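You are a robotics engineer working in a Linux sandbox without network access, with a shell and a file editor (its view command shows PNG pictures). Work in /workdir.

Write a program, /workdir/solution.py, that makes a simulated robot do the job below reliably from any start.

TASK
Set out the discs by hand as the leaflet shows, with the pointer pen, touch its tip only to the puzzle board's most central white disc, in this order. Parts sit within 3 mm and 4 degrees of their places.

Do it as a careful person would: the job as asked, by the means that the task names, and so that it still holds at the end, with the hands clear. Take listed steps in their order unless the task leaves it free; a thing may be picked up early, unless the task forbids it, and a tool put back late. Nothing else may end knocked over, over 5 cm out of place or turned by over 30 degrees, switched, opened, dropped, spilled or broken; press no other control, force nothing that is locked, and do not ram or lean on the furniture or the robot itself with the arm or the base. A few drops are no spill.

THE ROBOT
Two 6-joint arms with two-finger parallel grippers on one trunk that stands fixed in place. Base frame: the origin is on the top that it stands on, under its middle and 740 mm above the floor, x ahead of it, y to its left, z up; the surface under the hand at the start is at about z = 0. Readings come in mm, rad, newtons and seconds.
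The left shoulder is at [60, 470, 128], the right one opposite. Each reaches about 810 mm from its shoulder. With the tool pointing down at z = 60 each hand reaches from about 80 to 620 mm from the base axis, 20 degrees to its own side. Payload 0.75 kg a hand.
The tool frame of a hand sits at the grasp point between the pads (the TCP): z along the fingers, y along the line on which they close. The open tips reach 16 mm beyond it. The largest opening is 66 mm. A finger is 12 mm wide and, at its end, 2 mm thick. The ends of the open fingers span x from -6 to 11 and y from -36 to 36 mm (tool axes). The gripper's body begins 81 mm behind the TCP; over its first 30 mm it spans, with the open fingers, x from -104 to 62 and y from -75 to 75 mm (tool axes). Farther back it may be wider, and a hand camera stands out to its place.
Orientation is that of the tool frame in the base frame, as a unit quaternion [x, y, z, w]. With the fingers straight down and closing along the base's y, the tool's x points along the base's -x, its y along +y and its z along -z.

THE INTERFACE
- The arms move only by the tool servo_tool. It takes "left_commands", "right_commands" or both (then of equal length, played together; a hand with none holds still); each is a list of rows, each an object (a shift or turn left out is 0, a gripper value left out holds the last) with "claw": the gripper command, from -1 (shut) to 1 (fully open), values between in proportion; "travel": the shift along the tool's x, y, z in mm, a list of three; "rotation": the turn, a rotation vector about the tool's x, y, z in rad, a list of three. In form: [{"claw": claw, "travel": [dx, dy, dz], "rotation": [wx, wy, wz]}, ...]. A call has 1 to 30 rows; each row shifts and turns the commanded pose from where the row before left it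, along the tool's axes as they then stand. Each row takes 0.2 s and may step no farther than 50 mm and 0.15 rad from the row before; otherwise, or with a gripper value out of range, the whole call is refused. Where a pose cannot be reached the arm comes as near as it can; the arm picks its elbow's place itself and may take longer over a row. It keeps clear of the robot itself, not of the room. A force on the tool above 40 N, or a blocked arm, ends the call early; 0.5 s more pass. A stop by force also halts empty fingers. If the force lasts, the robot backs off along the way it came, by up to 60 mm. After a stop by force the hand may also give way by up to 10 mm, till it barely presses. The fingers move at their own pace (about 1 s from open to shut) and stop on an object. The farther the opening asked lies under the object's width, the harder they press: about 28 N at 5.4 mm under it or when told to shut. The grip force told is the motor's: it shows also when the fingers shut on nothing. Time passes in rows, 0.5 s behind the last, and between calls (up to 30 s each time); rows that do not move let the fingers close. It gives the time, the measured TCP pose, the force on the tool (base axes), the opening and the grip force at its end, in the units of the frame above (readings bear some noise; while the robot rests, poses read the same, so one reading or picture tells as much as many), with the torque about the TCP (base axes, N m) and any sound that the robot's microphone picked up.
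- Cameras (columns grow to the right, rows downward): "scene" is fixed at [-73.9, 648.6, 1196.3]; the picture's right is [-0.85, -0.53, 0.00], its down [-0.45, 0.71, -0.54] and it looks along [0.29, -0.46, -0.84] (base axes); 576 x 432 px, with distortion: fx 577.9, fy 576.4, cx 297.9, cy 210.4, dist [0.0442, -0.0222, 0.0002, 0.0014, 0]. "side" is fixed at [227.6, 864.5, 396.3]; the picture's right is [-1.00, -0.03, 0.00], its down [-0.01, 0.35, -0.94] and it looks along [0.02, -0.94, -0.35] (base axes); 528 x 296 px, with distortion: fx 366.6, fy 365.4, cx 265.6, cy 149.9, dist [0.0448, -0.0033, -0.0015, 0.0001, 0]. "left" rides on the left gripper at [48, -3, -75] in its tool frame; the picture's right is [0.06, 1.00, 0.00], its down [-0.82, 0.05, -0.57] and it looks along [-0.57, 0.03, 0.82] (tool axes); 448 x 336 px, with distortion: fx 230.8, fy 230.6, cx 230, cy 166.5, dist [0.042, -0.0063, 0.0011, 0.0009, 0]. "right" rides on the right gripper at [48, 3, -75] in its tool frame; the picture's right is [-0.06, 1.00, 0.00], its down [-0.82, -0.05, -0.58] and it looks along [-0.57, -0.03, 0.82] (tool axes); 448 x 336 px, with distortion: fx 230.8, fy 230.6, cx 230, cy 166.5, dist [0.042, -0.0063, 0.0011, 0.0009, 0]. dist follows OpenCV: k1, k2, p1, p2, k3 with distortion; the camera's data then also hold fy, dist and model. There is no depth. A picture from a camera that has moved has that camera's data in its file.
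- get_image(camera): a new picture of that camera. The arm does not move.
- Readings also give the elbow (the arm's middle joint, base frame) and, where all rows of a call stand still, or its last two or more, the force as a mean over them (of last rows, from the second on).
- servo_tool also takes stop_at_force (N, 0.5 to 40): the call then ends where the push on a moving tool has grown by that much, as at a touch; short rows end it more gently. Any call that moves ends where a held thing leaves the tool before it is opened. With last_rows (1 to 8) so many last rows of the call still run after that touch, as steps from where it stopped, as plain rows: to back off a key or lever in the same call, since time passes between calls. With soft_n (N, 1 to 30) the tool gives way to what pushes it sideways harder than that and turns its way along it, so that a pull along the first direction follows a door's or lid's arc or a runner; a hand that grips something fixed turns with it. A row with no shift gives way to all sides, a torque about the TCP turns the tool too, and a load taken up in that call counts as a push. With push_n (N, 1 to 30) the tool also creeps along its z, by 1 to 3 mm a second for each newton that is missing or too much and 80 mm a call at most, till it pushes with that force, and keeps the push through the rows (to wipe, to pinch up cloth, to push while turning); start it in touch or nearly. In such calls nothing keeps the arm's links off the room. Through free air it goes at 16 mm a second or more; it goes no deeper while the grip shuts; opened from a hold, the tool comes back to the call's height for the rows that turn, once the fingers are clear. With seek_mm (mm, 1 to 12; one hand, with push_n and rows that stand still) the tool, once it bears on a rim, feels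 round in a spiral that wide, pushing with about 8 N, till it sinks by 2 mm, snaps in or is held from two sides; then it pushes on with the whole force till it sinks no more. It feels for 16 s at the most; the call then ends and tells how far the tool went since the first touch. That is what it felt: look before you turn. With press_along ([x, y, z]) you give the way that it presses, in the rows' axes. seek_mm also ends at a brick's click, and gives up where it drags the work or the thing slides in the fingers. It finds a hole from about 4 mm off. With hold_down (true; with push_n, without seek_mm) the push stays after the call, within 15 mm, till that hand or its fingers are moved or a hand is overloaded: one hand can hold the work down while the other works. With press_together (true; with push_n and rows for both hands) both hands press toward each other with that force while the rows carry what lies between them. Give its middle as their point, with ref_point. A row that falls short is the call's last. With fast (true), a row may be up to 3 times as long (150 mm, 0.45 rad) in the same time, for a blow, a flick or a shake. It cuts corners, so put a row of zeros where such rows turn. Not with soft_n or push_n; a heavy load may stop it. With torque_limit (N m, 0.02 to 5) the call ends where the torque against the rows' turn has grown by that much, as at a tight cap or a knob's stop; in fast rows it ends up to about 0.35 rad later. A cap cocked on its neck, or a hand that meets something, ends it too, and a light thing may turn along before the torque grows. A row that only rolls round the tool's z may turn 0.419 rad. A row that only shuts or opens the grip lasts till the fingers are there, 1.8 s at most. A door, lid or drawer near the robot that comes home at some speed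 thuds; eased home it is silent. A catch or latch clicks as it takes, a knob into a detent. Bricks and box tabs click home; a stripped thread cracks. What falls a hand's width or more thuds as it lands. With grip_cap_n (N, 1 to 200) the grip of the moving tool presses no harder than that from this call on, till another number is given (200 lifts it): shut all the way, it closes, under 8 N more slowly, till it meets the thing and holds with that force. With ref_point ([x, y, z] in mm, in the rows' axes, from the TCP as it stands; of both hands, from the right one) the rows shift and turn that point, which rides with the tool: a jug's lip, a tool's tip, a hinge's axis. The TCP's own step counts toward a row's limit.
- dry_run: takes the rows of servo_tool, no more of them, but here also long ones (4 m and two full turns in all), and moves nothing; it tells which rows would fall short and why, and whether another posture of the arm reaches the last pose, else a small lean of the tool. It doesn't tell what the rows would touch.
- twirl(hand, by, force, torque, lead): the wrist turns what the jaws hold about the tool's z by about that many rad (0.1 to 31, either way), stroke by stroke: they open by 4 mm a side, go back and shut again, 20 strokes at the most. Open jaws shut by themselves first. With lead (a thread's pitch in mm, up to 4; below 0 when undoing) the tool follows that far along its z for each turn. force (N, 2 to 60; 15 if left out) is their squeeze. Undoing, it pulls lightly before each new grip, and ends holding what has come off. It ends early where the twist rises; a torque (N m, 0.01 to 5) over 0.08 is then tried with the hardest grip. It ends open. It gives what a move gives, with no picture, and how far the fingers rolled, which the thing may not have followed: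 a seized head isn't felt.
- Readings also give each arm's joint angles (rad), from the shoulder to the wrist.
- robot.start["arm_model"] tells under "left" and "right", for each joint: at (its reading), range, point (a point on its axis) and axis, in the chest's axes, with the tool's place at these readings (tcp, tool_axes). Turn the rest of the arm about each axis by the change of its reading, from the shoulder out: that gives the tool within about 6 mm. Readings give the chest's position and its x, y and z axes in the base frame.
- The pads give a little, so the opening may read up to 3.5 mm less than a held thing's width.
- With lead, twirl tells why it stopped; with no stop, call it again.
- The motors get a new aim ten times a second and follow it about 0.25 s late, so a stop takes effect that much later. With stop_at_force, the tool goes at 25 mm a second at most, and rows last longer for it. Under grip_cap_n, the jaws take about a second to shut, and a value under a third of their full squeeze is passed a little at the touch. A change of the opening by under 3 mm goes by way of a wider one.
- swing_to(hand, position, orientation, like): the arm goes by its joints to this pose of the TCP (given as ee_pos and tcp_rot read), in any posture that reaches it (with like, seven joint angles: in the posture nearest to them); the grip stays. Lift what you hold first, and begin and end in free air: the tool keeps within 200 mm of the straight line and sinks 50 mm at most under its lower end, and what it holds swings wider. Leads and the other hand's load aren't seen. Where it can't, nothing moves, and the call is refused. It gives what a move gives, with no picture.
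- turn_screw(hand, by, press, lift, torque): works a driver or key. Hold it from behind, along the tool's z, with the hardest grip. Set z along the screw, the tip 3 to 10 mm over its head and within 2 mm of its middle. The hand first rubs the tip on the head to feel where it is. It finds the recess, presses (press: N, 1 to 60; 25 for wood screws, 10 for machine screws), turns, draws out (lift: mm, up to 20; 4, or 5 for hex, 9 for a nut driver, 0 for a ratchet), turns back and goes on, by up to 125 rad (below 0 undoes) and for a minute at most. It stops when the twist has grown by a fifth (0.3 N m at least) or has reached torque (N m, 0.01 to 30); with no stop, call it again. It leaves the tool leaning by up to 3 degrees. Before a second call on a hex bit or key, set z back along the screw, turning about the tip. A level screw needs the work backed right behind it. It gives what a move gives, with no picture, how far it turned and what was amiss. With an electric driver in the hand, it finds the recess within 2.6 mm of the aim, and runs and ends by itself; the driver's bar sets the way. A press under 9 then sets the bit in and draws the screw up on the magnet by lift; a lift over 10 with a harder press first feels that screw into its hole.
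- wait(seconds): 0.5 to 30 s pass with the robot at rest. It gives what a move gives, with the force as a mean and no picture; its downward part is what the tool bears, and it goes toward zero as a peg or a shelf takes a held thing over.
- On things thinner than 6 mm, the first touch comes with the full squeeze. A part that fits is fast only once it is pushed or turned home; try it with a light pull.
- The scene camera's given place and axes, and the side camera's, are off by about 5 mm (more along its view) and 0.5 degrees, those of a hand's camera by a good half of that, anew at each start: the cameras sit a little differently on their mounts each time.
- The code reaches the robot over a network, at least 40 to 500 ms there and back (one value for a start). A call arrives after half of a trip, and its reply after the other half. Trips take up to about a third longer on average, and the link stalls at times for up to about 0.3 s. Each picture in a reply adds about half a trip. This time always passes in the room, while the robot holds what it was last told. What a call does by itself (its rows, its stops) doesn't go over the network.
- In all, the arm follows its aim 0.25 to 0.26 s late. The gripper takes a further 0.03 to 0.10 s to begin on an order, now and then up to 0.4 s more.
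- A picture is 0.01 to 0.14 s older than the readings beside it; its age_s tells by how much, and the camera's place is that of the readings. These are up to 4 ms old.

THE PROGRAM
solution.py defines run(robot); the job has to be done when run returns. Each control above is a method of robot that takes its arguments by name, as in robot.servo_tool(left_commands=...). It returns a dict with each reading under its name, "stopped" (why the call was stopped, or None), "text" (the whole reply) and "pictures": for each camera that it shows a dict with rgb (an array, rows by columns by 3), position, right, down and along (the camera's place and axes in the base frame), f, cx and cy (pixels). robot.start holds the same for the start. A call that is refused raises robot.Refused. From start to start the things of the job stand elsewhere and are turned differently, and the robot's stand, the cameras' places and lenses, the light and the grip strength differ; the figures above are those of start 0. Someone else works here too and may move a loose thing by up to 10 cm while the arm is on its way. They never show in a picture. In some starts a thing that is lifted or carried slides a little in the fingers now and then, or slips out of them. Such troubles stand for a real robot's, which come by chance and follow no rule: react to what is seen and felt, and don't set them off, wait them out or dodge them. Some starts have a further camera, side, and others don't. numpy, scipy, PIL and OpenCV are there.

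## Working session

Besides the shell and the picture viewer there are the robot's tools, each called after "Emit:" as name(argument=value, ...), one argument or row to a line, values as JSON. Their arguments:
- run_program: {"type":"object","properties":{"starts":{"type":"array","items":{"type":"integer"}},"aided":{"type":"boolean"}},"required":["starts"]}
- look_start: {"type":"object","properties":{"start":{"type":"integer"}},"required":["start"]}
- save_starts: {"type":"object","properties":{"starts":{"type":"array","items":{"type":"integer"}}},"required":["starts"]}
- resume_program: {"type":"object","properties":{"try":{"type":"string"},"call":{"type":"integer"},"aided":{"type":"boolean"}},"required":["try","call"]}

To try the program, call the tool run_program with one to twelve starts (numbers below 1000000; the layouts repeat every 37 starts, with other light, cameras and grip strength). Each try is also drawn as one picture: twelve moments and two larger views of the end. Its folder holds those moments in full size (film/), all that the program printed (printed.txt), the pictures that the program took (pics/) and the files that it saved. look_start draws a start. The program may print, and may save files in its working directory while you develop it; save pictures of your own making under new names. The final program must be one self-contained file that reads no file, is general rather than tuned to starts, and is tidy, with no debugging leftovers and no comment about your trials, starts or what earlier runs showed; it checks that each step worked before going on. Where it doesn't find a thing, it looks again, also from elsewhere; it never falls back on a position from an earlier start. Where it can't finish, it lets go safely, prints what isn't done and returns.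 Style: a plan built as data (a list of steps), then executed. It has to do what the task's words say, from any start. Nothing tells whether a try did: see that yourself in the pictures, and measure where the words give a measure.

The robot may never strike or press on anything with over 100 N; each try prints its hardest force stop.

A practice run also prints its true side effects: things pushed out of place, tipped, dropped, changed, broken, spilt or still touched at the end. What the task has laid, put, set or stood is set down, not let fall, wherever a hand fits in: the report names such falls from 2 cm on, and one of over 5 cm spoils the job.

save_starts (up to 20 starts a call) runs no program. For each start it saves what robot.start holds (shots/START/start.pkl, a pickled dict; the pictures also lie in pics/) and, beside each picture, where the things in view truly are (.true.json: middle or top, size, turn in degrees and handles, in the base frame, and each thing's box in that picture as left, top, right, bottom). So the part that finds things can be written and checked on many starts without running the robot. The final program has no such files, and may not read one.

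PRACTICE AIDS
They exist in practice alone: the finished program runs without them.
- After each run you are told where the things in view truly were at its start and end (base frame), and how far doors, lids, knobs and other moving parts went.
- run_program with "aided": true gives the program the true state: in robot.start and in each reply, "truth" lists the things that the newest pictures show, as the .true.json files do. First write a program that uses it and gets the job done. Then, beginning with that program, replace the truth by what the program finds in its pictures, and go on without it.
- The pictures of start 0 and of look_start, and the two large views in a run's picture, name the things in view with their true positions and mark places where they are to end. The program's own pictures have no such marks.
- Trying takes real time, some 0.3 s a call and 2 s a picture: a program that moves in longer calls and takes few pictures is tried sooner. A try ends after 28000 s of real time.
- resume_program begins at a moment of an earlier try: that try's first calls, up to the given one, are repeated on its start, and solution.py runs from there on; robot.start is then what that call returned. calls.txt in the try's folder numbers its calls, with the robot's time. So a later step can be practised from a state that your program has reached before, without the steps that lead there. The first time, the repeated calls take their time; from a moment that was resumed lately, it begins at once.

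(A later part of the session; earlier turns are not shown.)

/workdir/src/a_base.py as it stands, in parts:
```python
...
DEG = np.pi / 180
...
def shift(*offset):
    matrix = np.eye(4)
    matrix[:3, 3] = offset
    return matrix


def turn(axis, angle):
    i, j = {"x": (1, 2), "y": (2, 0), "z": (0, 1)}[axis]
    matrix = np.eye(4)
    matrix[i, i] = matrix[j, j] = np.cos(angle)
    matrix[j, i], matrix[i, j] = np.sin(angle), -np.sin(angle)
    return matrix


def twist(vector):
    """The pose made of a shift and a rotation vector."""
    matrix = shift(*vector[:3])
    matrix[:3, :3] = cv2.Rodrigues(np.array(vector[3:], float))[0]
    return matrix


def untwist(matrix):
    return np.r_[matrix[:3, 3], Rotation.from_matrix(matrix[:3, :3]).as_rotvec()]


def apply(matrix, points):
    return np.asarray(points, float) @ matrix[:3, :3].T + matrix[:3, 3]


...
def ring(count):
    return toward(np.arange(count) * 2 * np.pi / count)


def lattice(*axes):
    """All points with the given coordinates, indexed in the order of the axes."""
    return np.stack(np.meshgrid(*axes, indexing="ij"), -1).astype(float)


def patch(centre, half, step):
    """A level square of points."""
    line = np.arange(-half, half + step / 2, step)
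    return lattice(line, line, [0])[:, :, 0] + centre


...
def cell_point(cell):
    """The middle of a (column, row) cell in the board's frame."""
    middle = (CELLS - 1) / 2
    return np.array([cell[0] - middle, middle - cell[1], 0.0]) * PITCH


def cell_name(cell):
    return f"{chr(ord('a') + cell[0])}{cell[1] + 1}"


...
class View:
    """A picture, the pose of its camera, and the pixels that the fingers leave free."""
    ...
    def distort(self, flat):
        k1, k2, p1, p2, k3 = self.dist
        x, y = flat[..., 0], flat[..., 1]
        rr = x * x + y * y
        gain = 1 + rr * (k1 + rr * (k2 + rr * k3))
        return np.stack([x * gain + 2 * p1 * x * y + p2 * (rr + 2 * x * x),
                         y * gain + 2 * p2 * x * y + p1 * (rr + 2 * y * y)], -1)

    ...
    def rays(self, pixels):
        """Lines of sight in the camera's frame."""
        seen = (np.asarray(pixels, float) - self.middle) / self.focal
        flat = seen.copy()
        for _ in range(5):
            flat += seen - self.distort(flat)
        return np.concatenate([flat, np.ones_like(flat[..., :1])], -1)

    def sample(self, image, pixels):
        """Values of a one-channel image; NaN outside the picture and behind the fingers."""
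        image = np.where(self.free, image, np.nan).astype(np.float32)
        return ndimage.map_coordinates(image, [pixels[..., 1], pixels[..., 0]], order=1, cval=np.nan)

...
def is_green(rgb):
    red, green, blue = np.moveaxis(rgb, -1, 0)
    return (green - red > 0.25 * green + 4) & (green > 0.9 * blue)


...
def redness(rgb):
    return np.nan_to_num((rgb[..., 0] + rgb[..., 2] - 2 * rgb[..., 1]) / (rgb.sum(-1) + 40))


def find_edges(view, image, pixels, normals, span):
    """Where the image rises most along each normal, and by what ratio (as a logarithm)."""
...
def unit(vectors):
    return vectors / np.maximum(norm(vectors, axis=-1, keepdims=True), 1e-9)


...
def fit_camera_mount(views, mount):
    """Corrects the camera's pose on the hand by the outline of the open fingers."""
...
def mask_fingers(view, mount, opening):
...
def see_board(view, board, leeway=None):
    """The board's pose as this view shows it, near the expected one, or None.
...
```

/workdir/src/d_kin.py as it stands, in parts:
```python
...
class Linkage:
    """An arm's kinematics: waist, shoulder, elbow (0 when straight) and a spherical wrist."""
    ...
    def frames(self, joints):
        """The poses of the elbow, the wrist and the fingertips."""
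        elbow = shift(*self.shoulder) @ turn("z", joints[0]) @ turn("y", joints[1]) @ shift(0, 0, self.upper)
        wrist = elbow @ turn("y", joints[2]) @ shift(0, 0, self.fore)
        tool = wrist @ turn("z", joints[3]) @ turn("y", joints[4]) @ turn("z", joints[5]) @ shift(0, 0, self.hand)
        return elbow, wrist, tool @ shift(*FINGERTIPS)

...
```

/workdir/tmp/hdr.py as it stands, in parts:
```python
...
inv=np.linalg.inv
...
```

```bash
cd /workdir; cat > tmp/t2.py <<'E'
import pickle,time,json,glob,sys
exec(open('src/a_base.py').read());exec(open('src/d_kin.py').read())
np.set_printoptions(precision=2,suppress=True,linewidth=200)
dg=lambda v:np.r_[v[:3],np.degrees(v[3:])]
for s in (0,6,32,7):
    Bt,out=pickle.load(open(f'tmp/obs{s}.pkl','rb'))
    for h in out:
        K=Linkage(out[h][0],np.array([0,0,128.]));O=out[h][1]
        for src,extra in ((2,0),(0,0),(0,1)):
            sig=np.r_[[4*DEG]*6,[.7]*3,[.4*DEG]*3,10,10,3,[.3*DEG if extra else 1e-6]*2,1*DEG]
            def err(v):
                v=v*sig
                return np.array([untwist(inv(K.frames(o[src]+v[:6])[2]@twist(v[6:12]))@Bt@twist(v[12:18])@o[1]) for o in O])
            f=least_squares(lambda v:np.r_[(err(v)/np.r_[[.3]*3,[.07*DEG]*3]).ravel(),v],np.zeros(18),loss='soft_l1',f_scale=2)
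            v=f.x*sig
            print(s,h,src,extra,dg(err(f.x).std(0)),*((np.degrees(v[:6]),dg(v[6:12]),dg(v[12:])) if src==0 else ()))
E
python3 tmp/t2.py
```

```text
0 left 2 0 [0.24 0.18 0.27 0.06 0.07 0.09]
0 left 0 0 [0.14 0.17 0.15 0.04 0.04 0.03] [ 0.29  0.03  0.09 -0.43  1.1  -2.22] [ 0.16 -0.11 -0.28 -0.16  0.05 -0.02] [-0.27 -2.17 -1.09 -0.   -0.    0.12]
0 left 0 1 [0.12 0.13 0.14 0.03 0.04 0.01] [ 0.31  0.08  0.07 -0.58  1.11 -2.22] [ 0.13 -0.05 -0.24 -0.17  0.05 -0.02] [ 0.04 -2.67 -1.46 -0.14 -0.05  0.16]
0 right 2 0 [0.13 0.28 0.18 0.08 0.06 0.11]
0 right 0 0 [0.14 0.14 0.12 0.02 0.03 0.03] [-0.53 -0.26  0.23  1.23  0.59 -1.41] [ 0.3   0.25 -0.22  0.02 -0.11 -0.02] [ 0.22 -1.43  0.04 -0.    0.   -0.09]
0 right 0 1 [0.11 0.1  0.12 0.02 0.02 0.02] [-0.56 -0.21  0.19  1.38  0.56 -1.42] [ 0.25  0.2  -0.15  0.05 -0.11 -0.02] [-0.12 -1.69 -0.3  -0.15  0.09 -0.13]
6 left 2 0 [0.23 0.21 0.23 0.06 0.07 0.07]
6 left 0 0 [0.19 0.21 0.21 0.04 0.03 0.05] [ 1.52 -0.16  0.34 -3.95 -0.2   1.07] [ 0.46 -0.12 -0.64 -0.23 -0.09  0.01] [ 2.67  1.09 -1.5  -0.   -0.   -0.05]
6 left 0 1 [0.11 0.13 0.15 0.03 0.03 0.01] [ 1.55 -0.01  0.29 -4.25 -0.16  1.05] [ 0.4  -0.   -0.6  -0.23 -0.09  0.01] [ 3.29 -0.02 -2.46 -0.32 -0.06  0.06]
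6 right 2 0 [0.59 0.55 0.36 0.07 0.12 0.12]
6 right 0 0 [0.56 0.55 0.36 0.06 0.07 0.12] [ 1.85  0.92 -0.15 -6.75 -0.68  1.44] [ 0.22  0.73 -1.4   0.12  0.04  0.  ] [ 6.28  2.05 -0.86 -0.    0.    0.4 ]
6 right 0 1 [0.26 0.19 0.2  0.04 0.05 0.09] [ 1.87  0.72 -0.05 -6.08 -0.76  1.72] [ 0.26  0.34 -0.44  0.11  0.05  0.01] [ 4.62 -0.5  -0.66 -0.54  0.5   0.08]
32 left 2 0 [0.28 0.2  0.2  0.05 0.05 0.06]
32 left 0 0 [0.19 0.27 0.15 0.04 0.03 0.03] [ 0.34  0.23 -0.19 -1.38 -2.11 -2.08] [ 0.27 -0.03 -0.5  -0.12 -0.28 -0.02] [ 7.08 -2.28 -1.48 -0.    0.   -0.47]
32 left 0 1 [0.1  0.14 0.11 0.03 0.03 0.03] [ 0.37  0.32 -0.23 -1.63 -2.08 -2.08] [ 0.22  0.07 -0.41 -0.12 -0.28 -0.02] [ 6.09 -2.62 -2.16 -0.03  0.26 -0.39]
32 right 2 0 [0.15 0.13 0.13 0.04 0.07 0.07]
32 right 0 0 [0.15 0.13 0.13 0.03 0.03 0.02] [-0.08  0.34 -0.85  0.31  1.85 -2.87] [ 0.2   0.15 -0.24  0.11  0.27 -0.03] [-3.19  0.83 -0.39 -0.   -0.   -0.31]
32 right 0 1 [0.12 0.12 0.13 0.02 0.03 0.01] [-0.09  0.24 -0.85  0.21  1.85 -2.91] [ 0.2   0.23 -0.27  0.11  0.27 -0.03] [-2.69  0.82  0.66  0.05 -0.14 -0.26]
7 left 2 0 [0.11 0.12 0.16 0.05 0.05 0.05]
7 left 0 0 [0.11 0.11 0.11 0.03 0.03 0.02] [-0.27 -0.01  0.06  0.54 -2.19 -0.21] [ 0.46  0.04 -0.71 -0.12  0.19 -0.  ] [ 1.15  5.95 -1.99  0.    0.   -0.35]
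7 left 0 1 [0.1  0.1  0.11 0.03 0.03 0.02] [-0.27 -0.1   0.07  0.64 -2.2  -0.17] [ 0.47  0.01 -0.75 -0.12  0.19 -0.  ] [ 1.01  6.47 -1.1   0.14 -0.01 -0.4 ]
7 right 2 0 [0.31 0.31 0.24 0.09 0.05 0.11]
7 right 0 0 [0.25 0.32 0.24 0.06 0.04 0.07] [-0.45 -0.08 -0.15  1.33  2.59  1.69] [ 0.31  0.08 -0.14  0.28  0.19  0.01] [-0.45 -7.76 -2.87  0.   -0.   -0.67]
7 right 0 1 [0.16 0.18 0.13 0.03 0.03 0.02] [-0.46 -0.37 -0.14  0.93  2.57  1.52] [ 0.34  0.29 -0.2   0.29  0.19  0.01] [ 0.06 -5.91  0.27  0.52  0.02 -0.48]
```

```bash
cd /workdir; cat > src/b_disc.py <<'E'

# ---------------------------------------------------------------- seeing the discs

class Disc:
    """A disc: its upper colour, and the pose of its middle with z toward that colour."""

    def __init__(self, colour, pose):
        self.colour, self.pose = colour, pose

    @property
    def at(self):
        return self.pose[:3, 3]


def disc_channel(view, colour):
    """The channel in which a disc of this colour stands out from wood and from the board."""
    return view.rgb.min(2) if colour == "white" else view.rgb.max(2)


def spot_discs(view, centre, half):
    """Rough (colour, point) of round blobs of a disc's size, on the level of the centre."""
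    step = 2.5
    ground = patch(centre, half, step)
    pixels = view.pixels(ground)
    colours = view.colours(pixels)
    tinted = ndimage.uniform_filter(1.0 * (np.ptp(colours, axis=-1) > 0.3 * colours.max(-1) + 8), 9)
    spots = []
    for colour, sign, least in (("white", 1, 0.1), ("black", -1, 0.25)):
        level = sign * np.log(view.sample(disc_channel(view, colour), pixels) + 12)

        def around(radius):
            moves = (-ring(24)[:, :2] * radius / step).round().astype(int)
            padded = np.pad(level, 14, constant_values=np.nan)
            return np.array([np.roll(padded, move, (0, 1))[14:-14, 14:-14] for move in moves])

        contrast = np.minimum(around(14), around(6)) - np.fmin(around(25), around(29))
        score = np.sort(np.nan_to_num(contrast, nan=-1), 0)[5] * (tinted < 0.4)
        labels, count = ndimage.label(score > least)
        for label in range(1, count + 1):
            blob = labels == label
            if blob.sum() >= 5:
                spots.append((colour, np.average(ground[blob], 0, score[blob])))
    return spots


def disc_outline(view, pose):
    """Pixels and outward normals of the outline of a disc's upper half."""
    radial = ring(48)
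    eye = apply(inv(pose), view.camera[:3, 3])
    side_shows = (radial @ eye > DISC_RADIUS)[:, None]
    points = np.where(side_shows, radial * DISC_RADIUS, radial * (DISC_RADIUS - 0.1) + UP * (DISC_HEIGHT / 2 - 0.4))
    pixels = view.pixels(apply(pose, points))
    along = unit(view.pixels(apply(pose, points + np.cross(UP, radial))) - pixels)
    return pixels, np.c_[-along[:, 1], along[:, 0]]


def fit_disc(views, colour, guess, spread, spans=(5.0, 2.5, 1.2)):
    """Fits a disc's pose to its outline; gives it with the share of the outline that agrees.

    The spread tells how far the guess may be off: three shifts and two tilts in its own frame.
    """
    sign = -1 if colour == "white" else 1
    images = [disc_channel(view, colour) for view in views]
    change = np.zeros(5)
    for span in spans:
        edges, shown = [], 0
        for view, image in zip(views, images):
            pixels, normals = disc_outline(view, guess @ twist(np.r_[change, 0]))
            reach = max(2, round(span * view.focal[0] / norm(view.camera[:3, 3] - guess[:3, 3])))
            found, ratio = find_edges(view, image, pixels, sign * normals, reach)
            edges.append((view, found, normals, ratio > 0.1))
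            shown += np.isfinite(view.sample(image, pixels + 2 * normals)).sum()

        def misfit(vector):
            pose = guess @ twist(np.r_[vector, 0])
            gaps = [((disc_outline(view, pose)[0] - found) * normals).sum(1)[good]
                    for view, found, normals, good in edges]
            return np.r_[soften(np.concatenate(gaps), 0.3 * span), vector / spread]

        fit = least_squares(misfit, change, x_scale=[1, 1, 1, 0.05, 0.05], ftol=1e-4)
        change = fit.x
    return guess @ twist(np.r_[change, 0]), (np.abs(fit.fun[:-5]) < soften(1.0, 0.3 * span)).sum() / max(shown, 26)


def soften(gaps, scale):
    """Residuals under which outliers count little."""
    return np.sign(gaps) * scale * np.sqrt(np.log1p((gaps / scale) ** 2))

E
cat > src/c_leaf.py <<'E'

# ---------------------------------------------------------------- reading the leaflet

def find_diagrams(view):
    """The corners of the dark four-sided board pictures that lie wholly on paper."""
    red = view.rgb[..., 0]
    paper = cv2.morphologyEx(red, cv2.MORPH_CLOSE, np.ones((151, 151), np.uint8))
    dark = cv2.morphologyEx(np.uint8(red < 0.5 * paper), cv2.MORPH_OPEN, np.ones((5, 5), np.uint8))
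    for contour in cv2.findContours(dark * view.free, cv2.RETR_LIST, cv2.CHAIN_APPROX_NONE)[0]:
        area = cv2.contourArea(contour)
        rough = cv2.approxPolyDP(cv2.convexHull(contour), 0.035 * cv2.arcLength(contour, True), True)[:, 0]
        if not 1800 < area < 25000 or len(rough) != 4 or area < 0.9 * cv2.contourArea(rough):
            continue
        sides = []
        for first, last in zip(rough, np.roll(rough, -1, 0)):
            along = unit(last - first)
            normals = np.tile([along[1], -along[0]], (20, 1))
            found, ratio = find_edges(view, red, np.linspace(first, last, 26)[3:-3], normals, 4)
            if (ratio > 0.4).sum() >= 16:
                flat = view.rays(found[ratio > 0.4])[:, :2] * view.focal
                dx, dy, x, y = cv2.fitLine(flat.astype(np.float32), cv2.DIST_L1, 0, 0.01, 0.01).ravel()
                sides.append(np.cross([x, y, 1], [dx, dy, 0]) * np.r_[view.focal, 1])
        if len(sides) == 4:
            corners = np.cross(np.roll(sides, 1, 0), sides)
            yield corners / corners[:, 2:]


def read_diagram(view, corners):
    """The discs that a board picture shows, with its corners in the order of DIAGRAM_CORNERS."""
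    def reader(rays):
        mapping = cv2.getPerspectiveTransform(np.float32(DIAGRAM_CORNERS * BOARD_HALF), np.float32(rays[:, :2]))

        def colours_at(points):
            flat = (points + UP) @ mapping.T
            return view.colours(view.distort(flat[..., :2] / flat[..., 2:]) * view.focal + view.middle)
        return colours_at

    edge = lattice(np.arange(-45, 46, 5), np.arange(-176, -163, 2), [0])[:, :, 0]
    stripes = [redness(reader(corners)(apply(turn("z", k * np.pi / 2), edge))).max(1).mean() for k in range(4)]
    if np.diff(np.sort(stripes))[-1] < 0.08:
        return None
    corners = np.roll(corners, np.argmax(stripes), 0)
    samples = np.array([cell_point(cell) for cell in ALL_CELLS])[:, None] + np.r_[ring(6) * 3, ring(12) * 8]
    cells = np.median(reader(corners)(samples), 1)
    empty = np.median(cells, 0)
    if not is_green(empty):
        return None
    greenness = (cells[:, 1] - cells[:, 0]) / (empty[1] - empty[0])
    pattern = [(cell, "white" if rgb[0] > 1.3 * empty[1] else "black")
               for cell, rgb, green in zip(ALL_CELLS, cells, greenness) if green < 0.5 or rgb[0] > 1.3 * empty[1]]
    return tuple(pattern), corners

E
cat > tmp/t3.py <<'E'
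import pickle,time,json,glob,sys
for f in('a_base','b_disc','c_leaf','d_kin'):exec(open(f'src/{f}.py').read())
DIAGRAM_CORNERS=np.array([(-1,1),(1,1),(1,-1),(-1,-1)])
np.set_printoptions(precision=2,suppress=True,linewidth=200)
dg=lambda v:np.r_[v[:3],np.degrees(v[3:])]
def rd(r,h):
    T=shift(*r[h+'_ee_pos']);T[:3,:3]=Rotation.from_quat(r[h+'_tcp_rot']).as_matrix();return T@shift(*FINGERTIPS)
OB=[]
for s in (0,6,32,7):
    st,L,M=pickle.load(open(f'runs/005_start{s}/log.pkl','rb'))
    b=[t for t in st['truth'] if t['name']=='puzzle board'][0];lf=[t for t in st['truth'] if t['name']=='leaflet'][0]
    ds=[t for t in st['truth'] if t['name']=='puzzle disc']
    Bt=shift(*b['centre'][:2],18)@turn('z',b['yaw']*DEG);Lt=shift(*lf['centre'][:2],0)@turn('z',lf['yaw']*DEG)
    seen={}
    for h in('left','right'):
        D=[(r,View(g['pictures'][c])) for c,r,g in L if c==h]
        nom=twist(np.mean([untwist(inv(rd(r,h))@v.camera) for r,v in D],0))
        m=fit_camera_mount([v for r,v in D[:2]],nom)
        for i,(r,v) in enumerate(D):
            if r[h+'_opening']<60:continue
            mask_fingers(v,m,r[h+'_opening'])
            v.camera=Bt@inv(see_board(v,Bt,8))@v.camera
            for c,p in spot_discs(v,(300,0,11),450):
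                T,qual=fit_disc([v],c,shift(p[0],p[1],6.5),np.array([9,9,1,.03,.03]))
                k=np.argmin([norm(np.array(t['centre'])-T[:3,3]) for t in ds]);e=T[:3,3]-ds[k]['centre']
                if norm(e)>4 or qual<.7:print(s,h,i,c,p,e,round(qual,2))
                else: seen.setdefault((k,c),[]).append(v)
            for c in find_diagrams(v):
                rr=read_diagram(v,c)
                if rr:
                    C=inv(Lt)@v.camera;d=rr[1]@C[:3,:3].T;n=np.array([0,-265,185.]);P=C[:3,3]+d*(((np.array([0,0,133])-C[:3,3])@n)/(d@n))[:,None]
                    print('  leaf',s,h,i,' '.join(cell_name(a)+b[0] for a,b in rr[0]),P.round().ravel())
                    if rr[0] and P[:,0].mean()>0:OB.append((C,rr[1]))
    for (k,c),vs in seen.items():
        T,q=fit_disc(vs,c,shift(*ds[k]['centre']),np.array([9,9,9,.3,.3]));print('   multi',s,k,c,len(vs),T[:3,3]-np.r_[ds[k]['centre'][:2],6.5],np.degrees(T[:2,2]),round(q,2))
for k in range(4):
    A=0;bb=0
    for C,c in OB:
        d=unit(C[:3,:3]@c[k]);Mx=np.eye(3)-np.outer(d,d);A=A+Mx;bb=bb+Mx@C[:3,3]
    print(np.linalg.solve(A,bb))
E
python3 tmp/t3.py
```

```text
  leaf 0 left 0 b2w c2b c3w c4b d3b d4b e4b [ 54. -25.  98. 161. -24.  98. 156. -85.  12.  51. -85.  12.]
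  leaf 0 left 4 b2w c2b c3w c4b d3b d4b e4b [ 51. -23. 100. 159. -23. 100. 156. -84.  12.  50. -84.  12.]
0 left 8 black [ 49.05 267.97  11.  ] [-3.86  1.54 -0.7 ] 1.0
0 left 9 black [212.21 296.54  11.  ] [  7.21 -14.01  -0.48] 0.29
0 left 9 black [216.87 291.33  11.  ] [ 12.2  -20.7   -0.51] 0.15
0 left 10 black [ 49.88 266.27  11.  ] [-3.59  2.81 -0.58] 1.0
0 left 11 black [207.55 306.23  11.  ] [ 1.19 -6.72 -0.48] 0.42
0 left 17 white [ 62.21 383.47  11.  ] [ 11.43 114.7   -0.37] 0.44
0 left 17 white [142.56 426.69  11.  ] [-68.38 118.18  -0.33] 0.37
0 left 17 black [310.8  324.01  11.  ] [  8.27 -29.9   -0.6 ] 0.17
0 left 18 black [213.88 296.15  11.  ] [  6.82 -15.54  -0.49] 0.48
0 left 18 black [309.54 323.56  11.  ] [  7.25 -23.53  -0.45] 0.08
0 left 24 black [210.07 302.42  11.  ] [ 3.71 -6.9  -0.39] 0.35
0 left 24 black [309.8  323.56  11.  ] [  5.93 -25.4   -0.5 ] 0.08
0 left 25 white [709.69 259.65  11.  ] [274.24 -69.1   -0.44] 0.27
  leaf 0 left 25 b2w c2b c3w c4b d3b d4b e4b [-153.  -17.  108.  -35.  -29.   92.  -59.  -85.   12. -175.  -74.   28.]
0 right 0 white [302.52 353.45  11.  ] [ 0.41  3.16 -0.62] 0.58
0 right 0 black [183.88 -94.52  11.  ] [-73.74  46.84  -0.51] 0.31
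0 right 0 black [305.65 -95.    11.  ] [49.58 48.81 -0.49] 0.27
0 right 0 black [346.65 -95.    11.  ] [ 2.29 85.19 -0.47] 0.35
0 right 1 black [255.02 -97.5   11.  ] [ 0.15 39.94 -0.47] 0.4
0 right 1 black [322.43 -95.66  11.  ] [64.65 46.28 -0.5 ] 0.21
0 right 4 white [ -1.4  414.04  11.  ] [-53.6  149.52  -0.33] 0.56
0 right 4 white [ 34.87 385.76  11.  ] [-11.02 120.    -0.43] 0.35
0 right 4 white [139.53 425.72  11.  ] [-69.54 120.37  -0.31] 0.23
0 right 4 white [302.42 353.82  11.  ] [ 0.22  3.51 -0.65] 0.52
0 right 4 black [209.63 289.44  11.  ] [  3.05 -18.    -0.41] 0.38
0 right 5 black [302.28 323.84  11.  ] [  0.38 -26.1   -0.5 ] 0.21
0 right 7 black [536.75 -34.54  11.  ] [185.33 144.75  -0.62] 0.31
0 right 7 black [537.35  23.89  11.  ] [186.43 203.26  -0.59] 0.31
0 right 9 black [ 262.65 -106.72   11.  ] [ 3.51 38.07 -0.44] 0.25
0 right 13 black [301.9  323.19  11.  ] [ -2.44 -29.48  -0.59] 0.15
0 right 14 white [301.21 355.59  11.  ] [-0.35  4.02 -0.67] 0.85
0 right 14 black [213.96 290.2   11.  ] [  6.01 -18.91  -0.4 ] 0.31
0 right 14 black [306.8  323.29  11.  ] [  2.83 -22.57  -0.44] 0.31
0 right 25 white [  0.76 415.05  11.  ] [-51.7  148.85  -0.36] 0.52
0 right 25 white [ 31.21 387.78  11.  ] [-15.85 117.67  -0.54] 0.46
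0 right 25 white [139.7  425.11  11.  ] [-67.78 123.58  -0.26] 0.4
0 right 25 white [204.1  314.76  11.  ] [-1.38 -2.68 -0.61] 0.4
   multi 0 5 black 7 [-0.35  0.52  1.27] [ 0.72 -2.48] 1.02
   multi 0 4 black 6 [0.4  0.37 1.03] [1.84 2.51] 1.0
   multi 0 0 white 8 [0.44 0.63 1.46] [-0.42 -1.2 ] 1.0
   multi 0 1 black 3 [-1.8   3.28 -0.5 ] [-0.58  1.19] 1.0
   multi 0 2 white 7 [0.24 0.97 1.04] [0.14 0.29] 0.88
   multi 0 6 black 3 [-0.7   0.99  1.  ] [-0.91  2.09] 0.99
6 left 0 white [562.22 -77.45  11.  ] [283.04  94.2   -0.55] 0.25
6 left 0 black [  40.29 -111.56   11.  ] [ 9.02  2.06 -0.47] 0.4
  leaf 6 left 0 b2w c2b c3w c4b d3b d4b e4b [ 57. -25.  97. 165. -25.  97. 158. -85.  11.  53. -85.  11.]
6 left 4 white [565.61 -78.57  11.  ] [284.56  96.69  -0.56] 0.29
6 left 4 white [693.4 146.3  11. ] [ 306.94 -171.57   -0.57] 0.23
6 left 4 black [384.4  301.45  11.  ] [ 1.68 -6.4  -0.48] 0.4
  leaf 6 left 4 b2w c2b c3w c4b d3b d4b e4b [ 55. -24.  99. 163. -24.  99. 157. -85.  11.  52. -84.  12.]
  leaf 6 left 4 b2w c2b c3w c4b d3b d4b e4b [-148.  -17.  109.  -30.  -28.   92.  -57.  -84.   12. -172.  -73.   29.]
6 left 7 white [-121.27  -90.2    11.  ] [-147.17   29.22   -0.6 ] 0.33
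6 left 7 black [  34.25 -113.12   11.  ] [-3.63 -2.63 -0.52] 1.0
6 left 8 black [-59.49 -39.02  11.  ] [-87.9   80.17  -0.54] 0.29
6 left 12 black [  34.46 -112.81   11.  ] [-3.63 -2.31 -0.46] 1.0
6 left 14 white [559.32 -86.69  11.  ] [289.05  86.04  -0.48] 0.19
6 left 14 white [559.79 -53.55  11.  ] [289.4  119.58  -0.47] 0.35
6 left 14 black [529.57  76.78  11.  ] [ 140.72 -232.19   -0.58] 0.31
6 left 14 black [528.39 131.46  11.  ] [ 139.41 -182.34   -0.6 ] 0.29
6 left 14 black [532.25  19.72  11.  ] [252.86 196.85  -0.6 ] 0.27
6 left 14 black [533.79 -37.55  11.  ] [254.67 139.02  -0.63] 0.31
6 left 15 white [720.08 188.82  11.  ] [ 340.52 -116.26   -0.43] 0.29
6 left 17 white [ 67.81 382.49  11.  ] [-198.16   45.85   -0.33] 0.37
6 left 25 white [682.16 150.39  11.  ] [ 289.95 -160.89   -0.67] 0.31
6 left 25 white [721.93 172.8   11.  ] [ 336.43 -133.77   -0.51] 0.21
  leaf 6 left 25 b2w c2b c3w c4b d3b d4b e4b [-148.  -17.  109.  -31.  -29.   91.  -58.  -84.   12. -172.  -73.   28.]
6 right 0 white [400.34 419.72  11.  ] [ 0.81  4.19 -0.59] 0.77
6 right 0 white [679.49 213.55  11.  ] [ 290.87 -104.8    -0.69] 0.33
6 right 0 white [717.19 251.63  11.  ] [327.79 -65.95  -0.7 ] 0.31
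6 right 0 black [ 245.96 -107.5    11.  ] [-29.93  68.13  -0.5 ] 0.23
6 right 0 black [ 294.99 -106.85   11.  ] [21.2  67.94 -0.5 ] 0.21
6 right 0 black [ 340.26 -105.     11.  ] [66.22 71.08 -0.48] 0.29
6 right 0 black [ 402.54 -102.5    11.  ] [130.28  73.44  -0.46] 0.25
  leaf 6 right 0 b2w c2b c3w c4b d3b d4b e4b [-157.  -18.  108.  -41.  -29.   91.  -62.  -84.   12. -177.  -73.   29.]
6 right 1 black [380.68 296.19  11.  ] [-2.71 -5.29 -0.38] 0.66
6 right 4 white [ 67.92 383.01  11.  ] [-186.94   46.69   -0.54] 0.54
6 right 4 white [400.55 420.2   11.  ] [-0.2   4.09 -0.65] 0.83
6 right 5 white [401.39 421.13  11.  ] [ 0.27  4.   -0.63] 0.94
6 right 6 black [528.52 137.4   11.  ] [ 139.35 -170.89   -0.59] 0.35
6 right 6 black [530.6   79.75  11.  ] [ 140.75 -227.81   -0.59] 0.33
6 right 6 black [532.32  22.78  11.  ] [251.46 196.29  -0.66] 0.25
6 right 12 black [534.23 -39.22  11.  ] [254.09 131.66  -0.55] 0.33
6 right 13 black [392.54 388.72  11.  ] [-12.92 -32.34  -0.69] 0.23
6 right 14 black [258.88 342.2   11.  ] [-1.24  4.02 -0.8 ] 1.0
6 right 14 black [262.47 329.84  11.  ] [ 1.45 -7.35 -0.43] 0.4
6 right 14 black [266.09 316.48  11.  ] [  4.55 -16.67  -0.38] 0.29
6 right 25 white [ 33.87 383.68  11.  ] [-70.39 207.4   -0.42] 0.4
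6 right 25 white [ 67.21 383.8   11.  ] [-190.83   48.16   -0.47] 0.48
6 right 25 white [137.61 424.66  11.  ] [-124.51   92.66   -0.37] 0.31
   multi 6 0 white 4 [-1.24 -1.29  0.87] [-0.23  1.19] 0.94
   multi 6 5 black 5 [0.35 0.43 1.35] [-0.06 -3.53] 0.95
   multi 6 1 black 7 [-0.33 -0.65  1.07] [-2.32  1.55] 0.99
   multi 6 6 black 3 [-0.71  3.54 -0.77] [0.26 3.03] 1.03
   multi 6 4 black 6 [-0.43  1.75  0.38] [1.39 2.99] 1.0
   multi 6 2 white 2 [-0.65  2.21  0.54] [-0.27  0.24] 1.08
32 left 0 white [ 90.99 -34.52  11.  ] [-105.49  233.78   -0.49] 0.19
32 left 0 white [ 268.04 -285.79   11.  ] [ 2.21 -3.53 -0.61] 1.0
32 left 0 white [ 510.26 -133.83   11.  ] [91.33 84.98 -0.6 ] 0.23
32 left 0 white [ 706.1  -284.07   11.  ] [288.3  -69.01  -0.54] 0.48
32 left 0 white [ 709.97 -242.84   11.  ] [300.48 -24.4   -0.47] 0.27
32 left 0 white [ 713.75 -219.58   11.  ] [300.43  -2.31  -0.52] 0.38
32 left 0 black [  6.78 -14.41  11.  ] [-185.43  257.83   -0.5 ] 0.1
32 left 0 black [ 413.11 -217.87   11.  ] [-0.03  1.6  -0.56] 0.52
32 left 1 white [ 511.2  -139.15   11.  ] [96.2  82.85 -0.57] 0.21
32 left 1 black [ 413.47 -217.88   11.  ] [ 1.36  0.69 -0.57] 0.54
32 left 4 white [ 510.73 -136.73   11.  ] [98.74 84.61 -0.54] 0.12
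32 left 4 white [ 623.57 -189.41   11.  ] [214.51  34.9   -0.56] 0.31
32 left 4 white [674.62  65.25  11.  ] [256.92 272.82  -0.58] 0.44
32 left 4 white [ 683.9  -190.76   11.  ] [273.75  24.42  -0.44] 0.25
32 left 4 white [721.39  81.44  11.  ] [ 343.45 -222.32   -0.6 ] 0.17
  leaf 32 left 4 b2w c2b c3w c4b d3b d4b e4b [ 54. -23. 100. 161. -23. 100. 155. -84.  13.  51. -84.  13.]
  leaf 32 left 4 b2w c2b c3w c4b d3b d4b e4b [-148.  -16.  110.  -32.  -28.   93.  -58.  -83.   14. -172.  -72.   30.]
32 left 5 white [ 509.5  -136.53   11.  ] [97.03 78.23 -0.5 ] 0.19
32 left 5 white [ 507.5  -123.61   11.  ] [97.09 92.22 -0.56] 0.33
32 left 5 white [ 512.5 -150.6   11. ] [98.4  68.07 -0.57] 0.15
32 left 5 black [ 412.97 -217.65   11.  ] [ 3.8  -3.73 -0.68] 0.83
32 left 6 black [ 196.04 -271.42   11.  ] [ 2.01 -4.16 -0.74] 0.81
32 left 7 white [ 90.83 -47.5   11.  ] [-102.21  224.35   -0.51] 0.35
32 left 10 black [122.08 318.44  11.  ] [ 2.5  -8.49 -0.44] 0.55
32 left 12 white [ 90.49 -44.3   11.  ] [-103.61  224.16   -0.5 ] 0.5
32 left 13 white [ 267.9 -287.2   11. ] [ 2.38 -4.07 -0.62] 1.0
32 left 13 black [ 198.24 -271.34   11.  ] [ 3.45 -3.58 -0.57] 0.86
32 left 13 black [ 413.34 -218.17   11.  ] [ 2.4  -4.15 -0.69] 0.81
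32 left 14 black [ 481.26 -115.52   11.  ] [ 64.97 106.8   -0.69] 0.31
32 left 15 white [719.57 103.68  11.  ] [ 347.63 -193.86   -0.42] 0.27
32 left 17 white [211.48 369.3   11.  ] [-2.47  3.33 -0.49] 0.83
32 left 17 white [214.53 291.92  11.  ] [ 1.04  0.24 -0.6 ] 0.33
32 left 17 black [118.26 326.27  11.  ] [-2.38  3.46 -0.53] 0.75
32 left 17 black [222.16 337.16  11.  ] [  7.77 -29.23  -0.62] 0.31
32 left 17 black [224.53 265.8   11.  ] [ 10.31 -24.5   -0.54] 0.12
32 left 18 black [222.43 264.64  11.  ] [  8.16 -21.85  -0.46] 0.12
32 left 24 black [221.49 264.48  11.  ] [  7.53 -21.98  -0.47] 0.15
32 left 25 white [660.32  71.62  11.  ] [244.41 278.54  -0.6 ] 0.46
32 left 25 white [707.18  88.76  11.  ] [ 328.18 -224.72   -0.63] 0.33
  leaf 32 left 25 b2w c2b c3w c4b d3b d4b e4b [-148.  -17.  109.  -33.  -28.   92.  -58.  -83.   14. -172.  -72.   30.]
32 right 0 white [213.12 366.28  11.  ] [-1.33  2.65 -0.61] 0.58
32 right 0 black [ 212.79 -137.5    11.  ] [ 20.29 135.03  -0.52] 0.19
32 right 4 white [  1.27 410.66  11.  ] [-113.72   82.16   -0.58] 0.25
32 right 4 white [137.22 424.94  11.  ] [-73.58  65.75  -0.44] 0.29
32 right 4 white [212.69 366.88  11.  ] [-1.96  3.02 -0.68] 0.69
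32 right 8 black [ 413.56 -217.5    11.  ] [ 2.75 -3.07 -0.83] 1.0
32 right 14 white [211.73 368.6   11.  ] [-2.69  3.07 -0.68] 0.88
32 right 14 black [119.61 321.82  11.  ] [-2.89  2.97 -0.54] 0.88
32 right 14 black [223.28 266.37  11.  ] [  4.51 -20.14  -0.47] 0.23
32 right 16 white [ 88.24 -53.73  11.  ] [-99.42 216.12  -0.69] 0.25
32 right 25 white [  1.14 412.41  11.  ] [-113.13   82.07   -0.61] 0.29
32 right 25 white [ 93.23 383.98  11.  ] [-25.71  64.25  -0.35] 0.58
32 right 25 white [137.57 425.    11.  ] [ 15.84 101.94  -0.39] 0.31
   multi 32 0 white 2 [ 1.62 -2.14  0.46] [-0.32  0.2 ] 1.0
   multi 32 2 white 3 [-1.76  1.54  0.32] [-0.12 -0.38] 0.9
   multi 32 1 black 6 [-1.67  1.33 -0.2 ] [0.82 3.26] 0.96
   multi 32 4 black 4 [ 1.3   2.94 -0.75] [1.86 2.52] 0.98
   multi 32 5 black 2 [ 2.6  -0.63 -0.82] [ 4.28 -1.02] 0.97
7 left 0 white [ 623.58 -102.75   11.  ] [317.81  95.32  -0.61] 0.27
7 left 1 white [ 625.53 -102.43   11.  ] [325.26 100.66  -0.57] 0.23
7 left 4 white [619.71 -87.47  11.  ] [319.   111.63  -0.57] 0.33
7 left 4 black [586.69 198.62  11.  ] [ 111.22 -109.17   -0.54] 0.42
7 left 4 black [592.9  142.39  11.  ] [ 112.78 -160.28   -0.56] 0.33
7 left 4 black [592.5   28.82  11.  ] [ 115.24 -273.04   -0.5 ] 0.38
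  leaf 7 left 4 b2w c2b c3w c4b d3b d4b e4b [ 55. -23. 100. 162. -23. 100. 156. -84.  13.  51. -84.  13.]
  leaf 7 left 4 b2w c2b c3w c4b d3b d4b e4b [-147.  -16.  110.  -30.  -28.   93.  -57.  -84.   13. -171.  -72.   29.]
7 left 5 white [620.   -89.99  11.  ] [319.46 107.88  -0.61] 0.19
7 left 5 black [594.41 -28.24  11.  ] [289.63 170.63  -0.51] 0.33
7 left 5 black [595.   -86.69  11.  ] [291.1  110.71  -0.47] 0.35
7 left 6 black [ 364.3  -312.04   11.  ] [ 1.97 -3.73 -0.71] 1.0
7 left 10 black [255.53 260.01  11.  ] [  6.47 -10.38  -0.49] 0.38
7 left 11 black [258.86 257.33  11.  ] [ 4.3  -9.18 -0.37] 0.53
7 left 13 white [620.   -99.92  11.  ] [322.25  99.26  -0.54] 0.19
7 left 13 black [594.51 -83.1   11.  ] [290.72 116.24  -0.56] 0.31
7 left 14 white [ 619.1  -130.63   11.  ] [260.27 182.23  -0.51] 0.31
7 left 14 white [619.63 -83.92  11.  ] [320.04 113.13  -0.56] 0.23
7 left 14 black [ 594.59 -137.     11.  ] [229.39 182.11  -0.63] 0.46
7 left 14 black [595.92 -80.09  11.  ] [290.01 120.76  -0.64] 0.31
7 left 14 black [595.16 -22.81  11.  ] [288.91 177.21  -0.62] 0.25
7 left 14 black [594.09  32.71  11.  ] [ 112.67 -274.41   -0.61] 0.31
7 left 14 black [594.02  90.37  11.  ] [ 112.94 -212.4    -0.6 ] 0.21
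7 left 15 black [592.5  148.63  11.  ] [ 112.78 -157.14   -0.49] 0.35
7 left 17 black [172.69 292.93  11.  ] [ 4.65 -8.51 -0.27] 0.67
7 left 25 black [581.02 199.58  11.  ] [  99.97 -109.19   -0.59] 0.54
  leaf 7 left 25 b2w c2b c3w c4b d3b d4b e4b [-147.  -17.  109.  -31.  -29.   92.  -58.  -84.   13. -172.  -73.   29.]
7 right 0 white [624.67  97.7   11.  ] [ 153.81 -208.17   -0.47] 0.23
7 right 0 white [633.29 134.16  11.  ] [ 156.56 -170.3    -0.52] 0.25
7 right 0 black [ 247.35 -141.83   11.  ] [-52.26  59.01  -0.5 ] 0.42
7 right 0 black [ 301.46 -142.31   11.  ] [ 2.61 55.37 -0.48] 0.27
7 right 0 black [ 302.98 -199.65   11.  ] [ 3.47 -0.54 -0.69] 0.6
7 right 0 black [ 380.38 -142.38   11.  ] [78.64 56.41 -0.52] 0.19
  leaf 7 right 0 b2w c2b c3w c4b d3b d4b e4b [-158.  -18.  107.  -42.  -29.   91.  -63.  -84.   13. -177.  -73.   28.]
7 right 1 black [ 303.03 -199.39   11.  ] [ 1.74  0.17 -0.63] 0.56
7 right 4 white [ 55.08 381.21  11.  ] [-112.72   75.12   -0.47] 0.4
7 right 4 white [ 72.65 380.8   11.  ] [-91.36  68.08  -0.68] 0.29
7 right 4 white [137.89 423.92  11.  ] [-25.1  117.05  -0.54] 0.23
7 right 4 white [309.89 255.55  11.  ] [-1.32  7.55 -0.56] 0.58
7 right 4 black [170.7  283.61  11.  ] [  6.4  -24.68  -0.55] 0.17
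7 right 4 black [304.75 220.34  11.  ] [ -4.49 -32.54  -0.5 ] 0.23
7 right 5 black [583.6  208.03  11.  ] [ 102.85 -101.84   -0.69] 0.52
7 right 5 black [593.89 148.8   11.  ] [ 115.35 -154.1    -0.48] 0.38
7 right 6 black [595.53 -77.84  11.  ] [291.68 123.63  -0.58] 0.21
7 right 6 black [595.3  -20.24  11.  ] [291.49 178.01  -0.6 ] 0.17
7 right 6 black [594.08  36.42  11.  ] [ 113.42 -264.4    -0.61] 0.27
7 right 6 black [595.04  91.81  11.  ] [ 116.43 -211.86   -0.52] 0.19
7 right 8 black [ 364.18 -314.62   11.  ] [ 2.51 -3.75 -0.74] 0.77
7 right 13 black [473.61 298.69  11.  ] [-1.39  0.14 -0.39] 0.52
7 right 14 white [278.95 216.98  11.  ] [-31.54 -32.8   -0.55] 0.52
7 right 14 white [308.53 257.01  11.  ] [-1.71  2.27 -0.72] 0.52
7 right 14 black [475.   298.22  11.  ] [-0.64  0.17 -0.36] 0.5
7 right 25 white [ -5.18 419.34  11.  ] [-171.94  111.11   -0.53] 0.56
7 right 25 white [ 72.9  384.04  11.  ] [-95.2   76.44  -0.5 ] 0.21
7 right 25 white [137.96 426.06  11.  ] [-29.92 124.44  -0.39] 0.38
7 right 25 white [309.77 255.32  11.  ] [-1.54  6.77 -0.57] 0.58
   multi 7 4 black 6 [-0.59  0.9   0.67] [3.22 3.48] 0.98
   multi 7 5 black 4 [ 0.34 -3.79 -0.9 ] [-0.64 -3.14] 0.94
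   multi 7 0 white 6 [ 0.93 -1.21  1.11] [-0.11  0.27] 0.9
   multi 7 6 black 4 [-1.87  1.09  0.28] [-1.41  2.52] 1.0
   multi 7 2 white 5 [-0.87 -0.52  1.15] [0.26 0.94] 0.81
   multi 7 1 black 3 [-0.07 -5.45  2.74] [-0.89  2.78] 0.89
[ 49.09 -37.11 105.91]
[153.47 -35.88 105.36]
[153.57 -87.92  15.33]
[ 49.23 -88.81  16.19]
```

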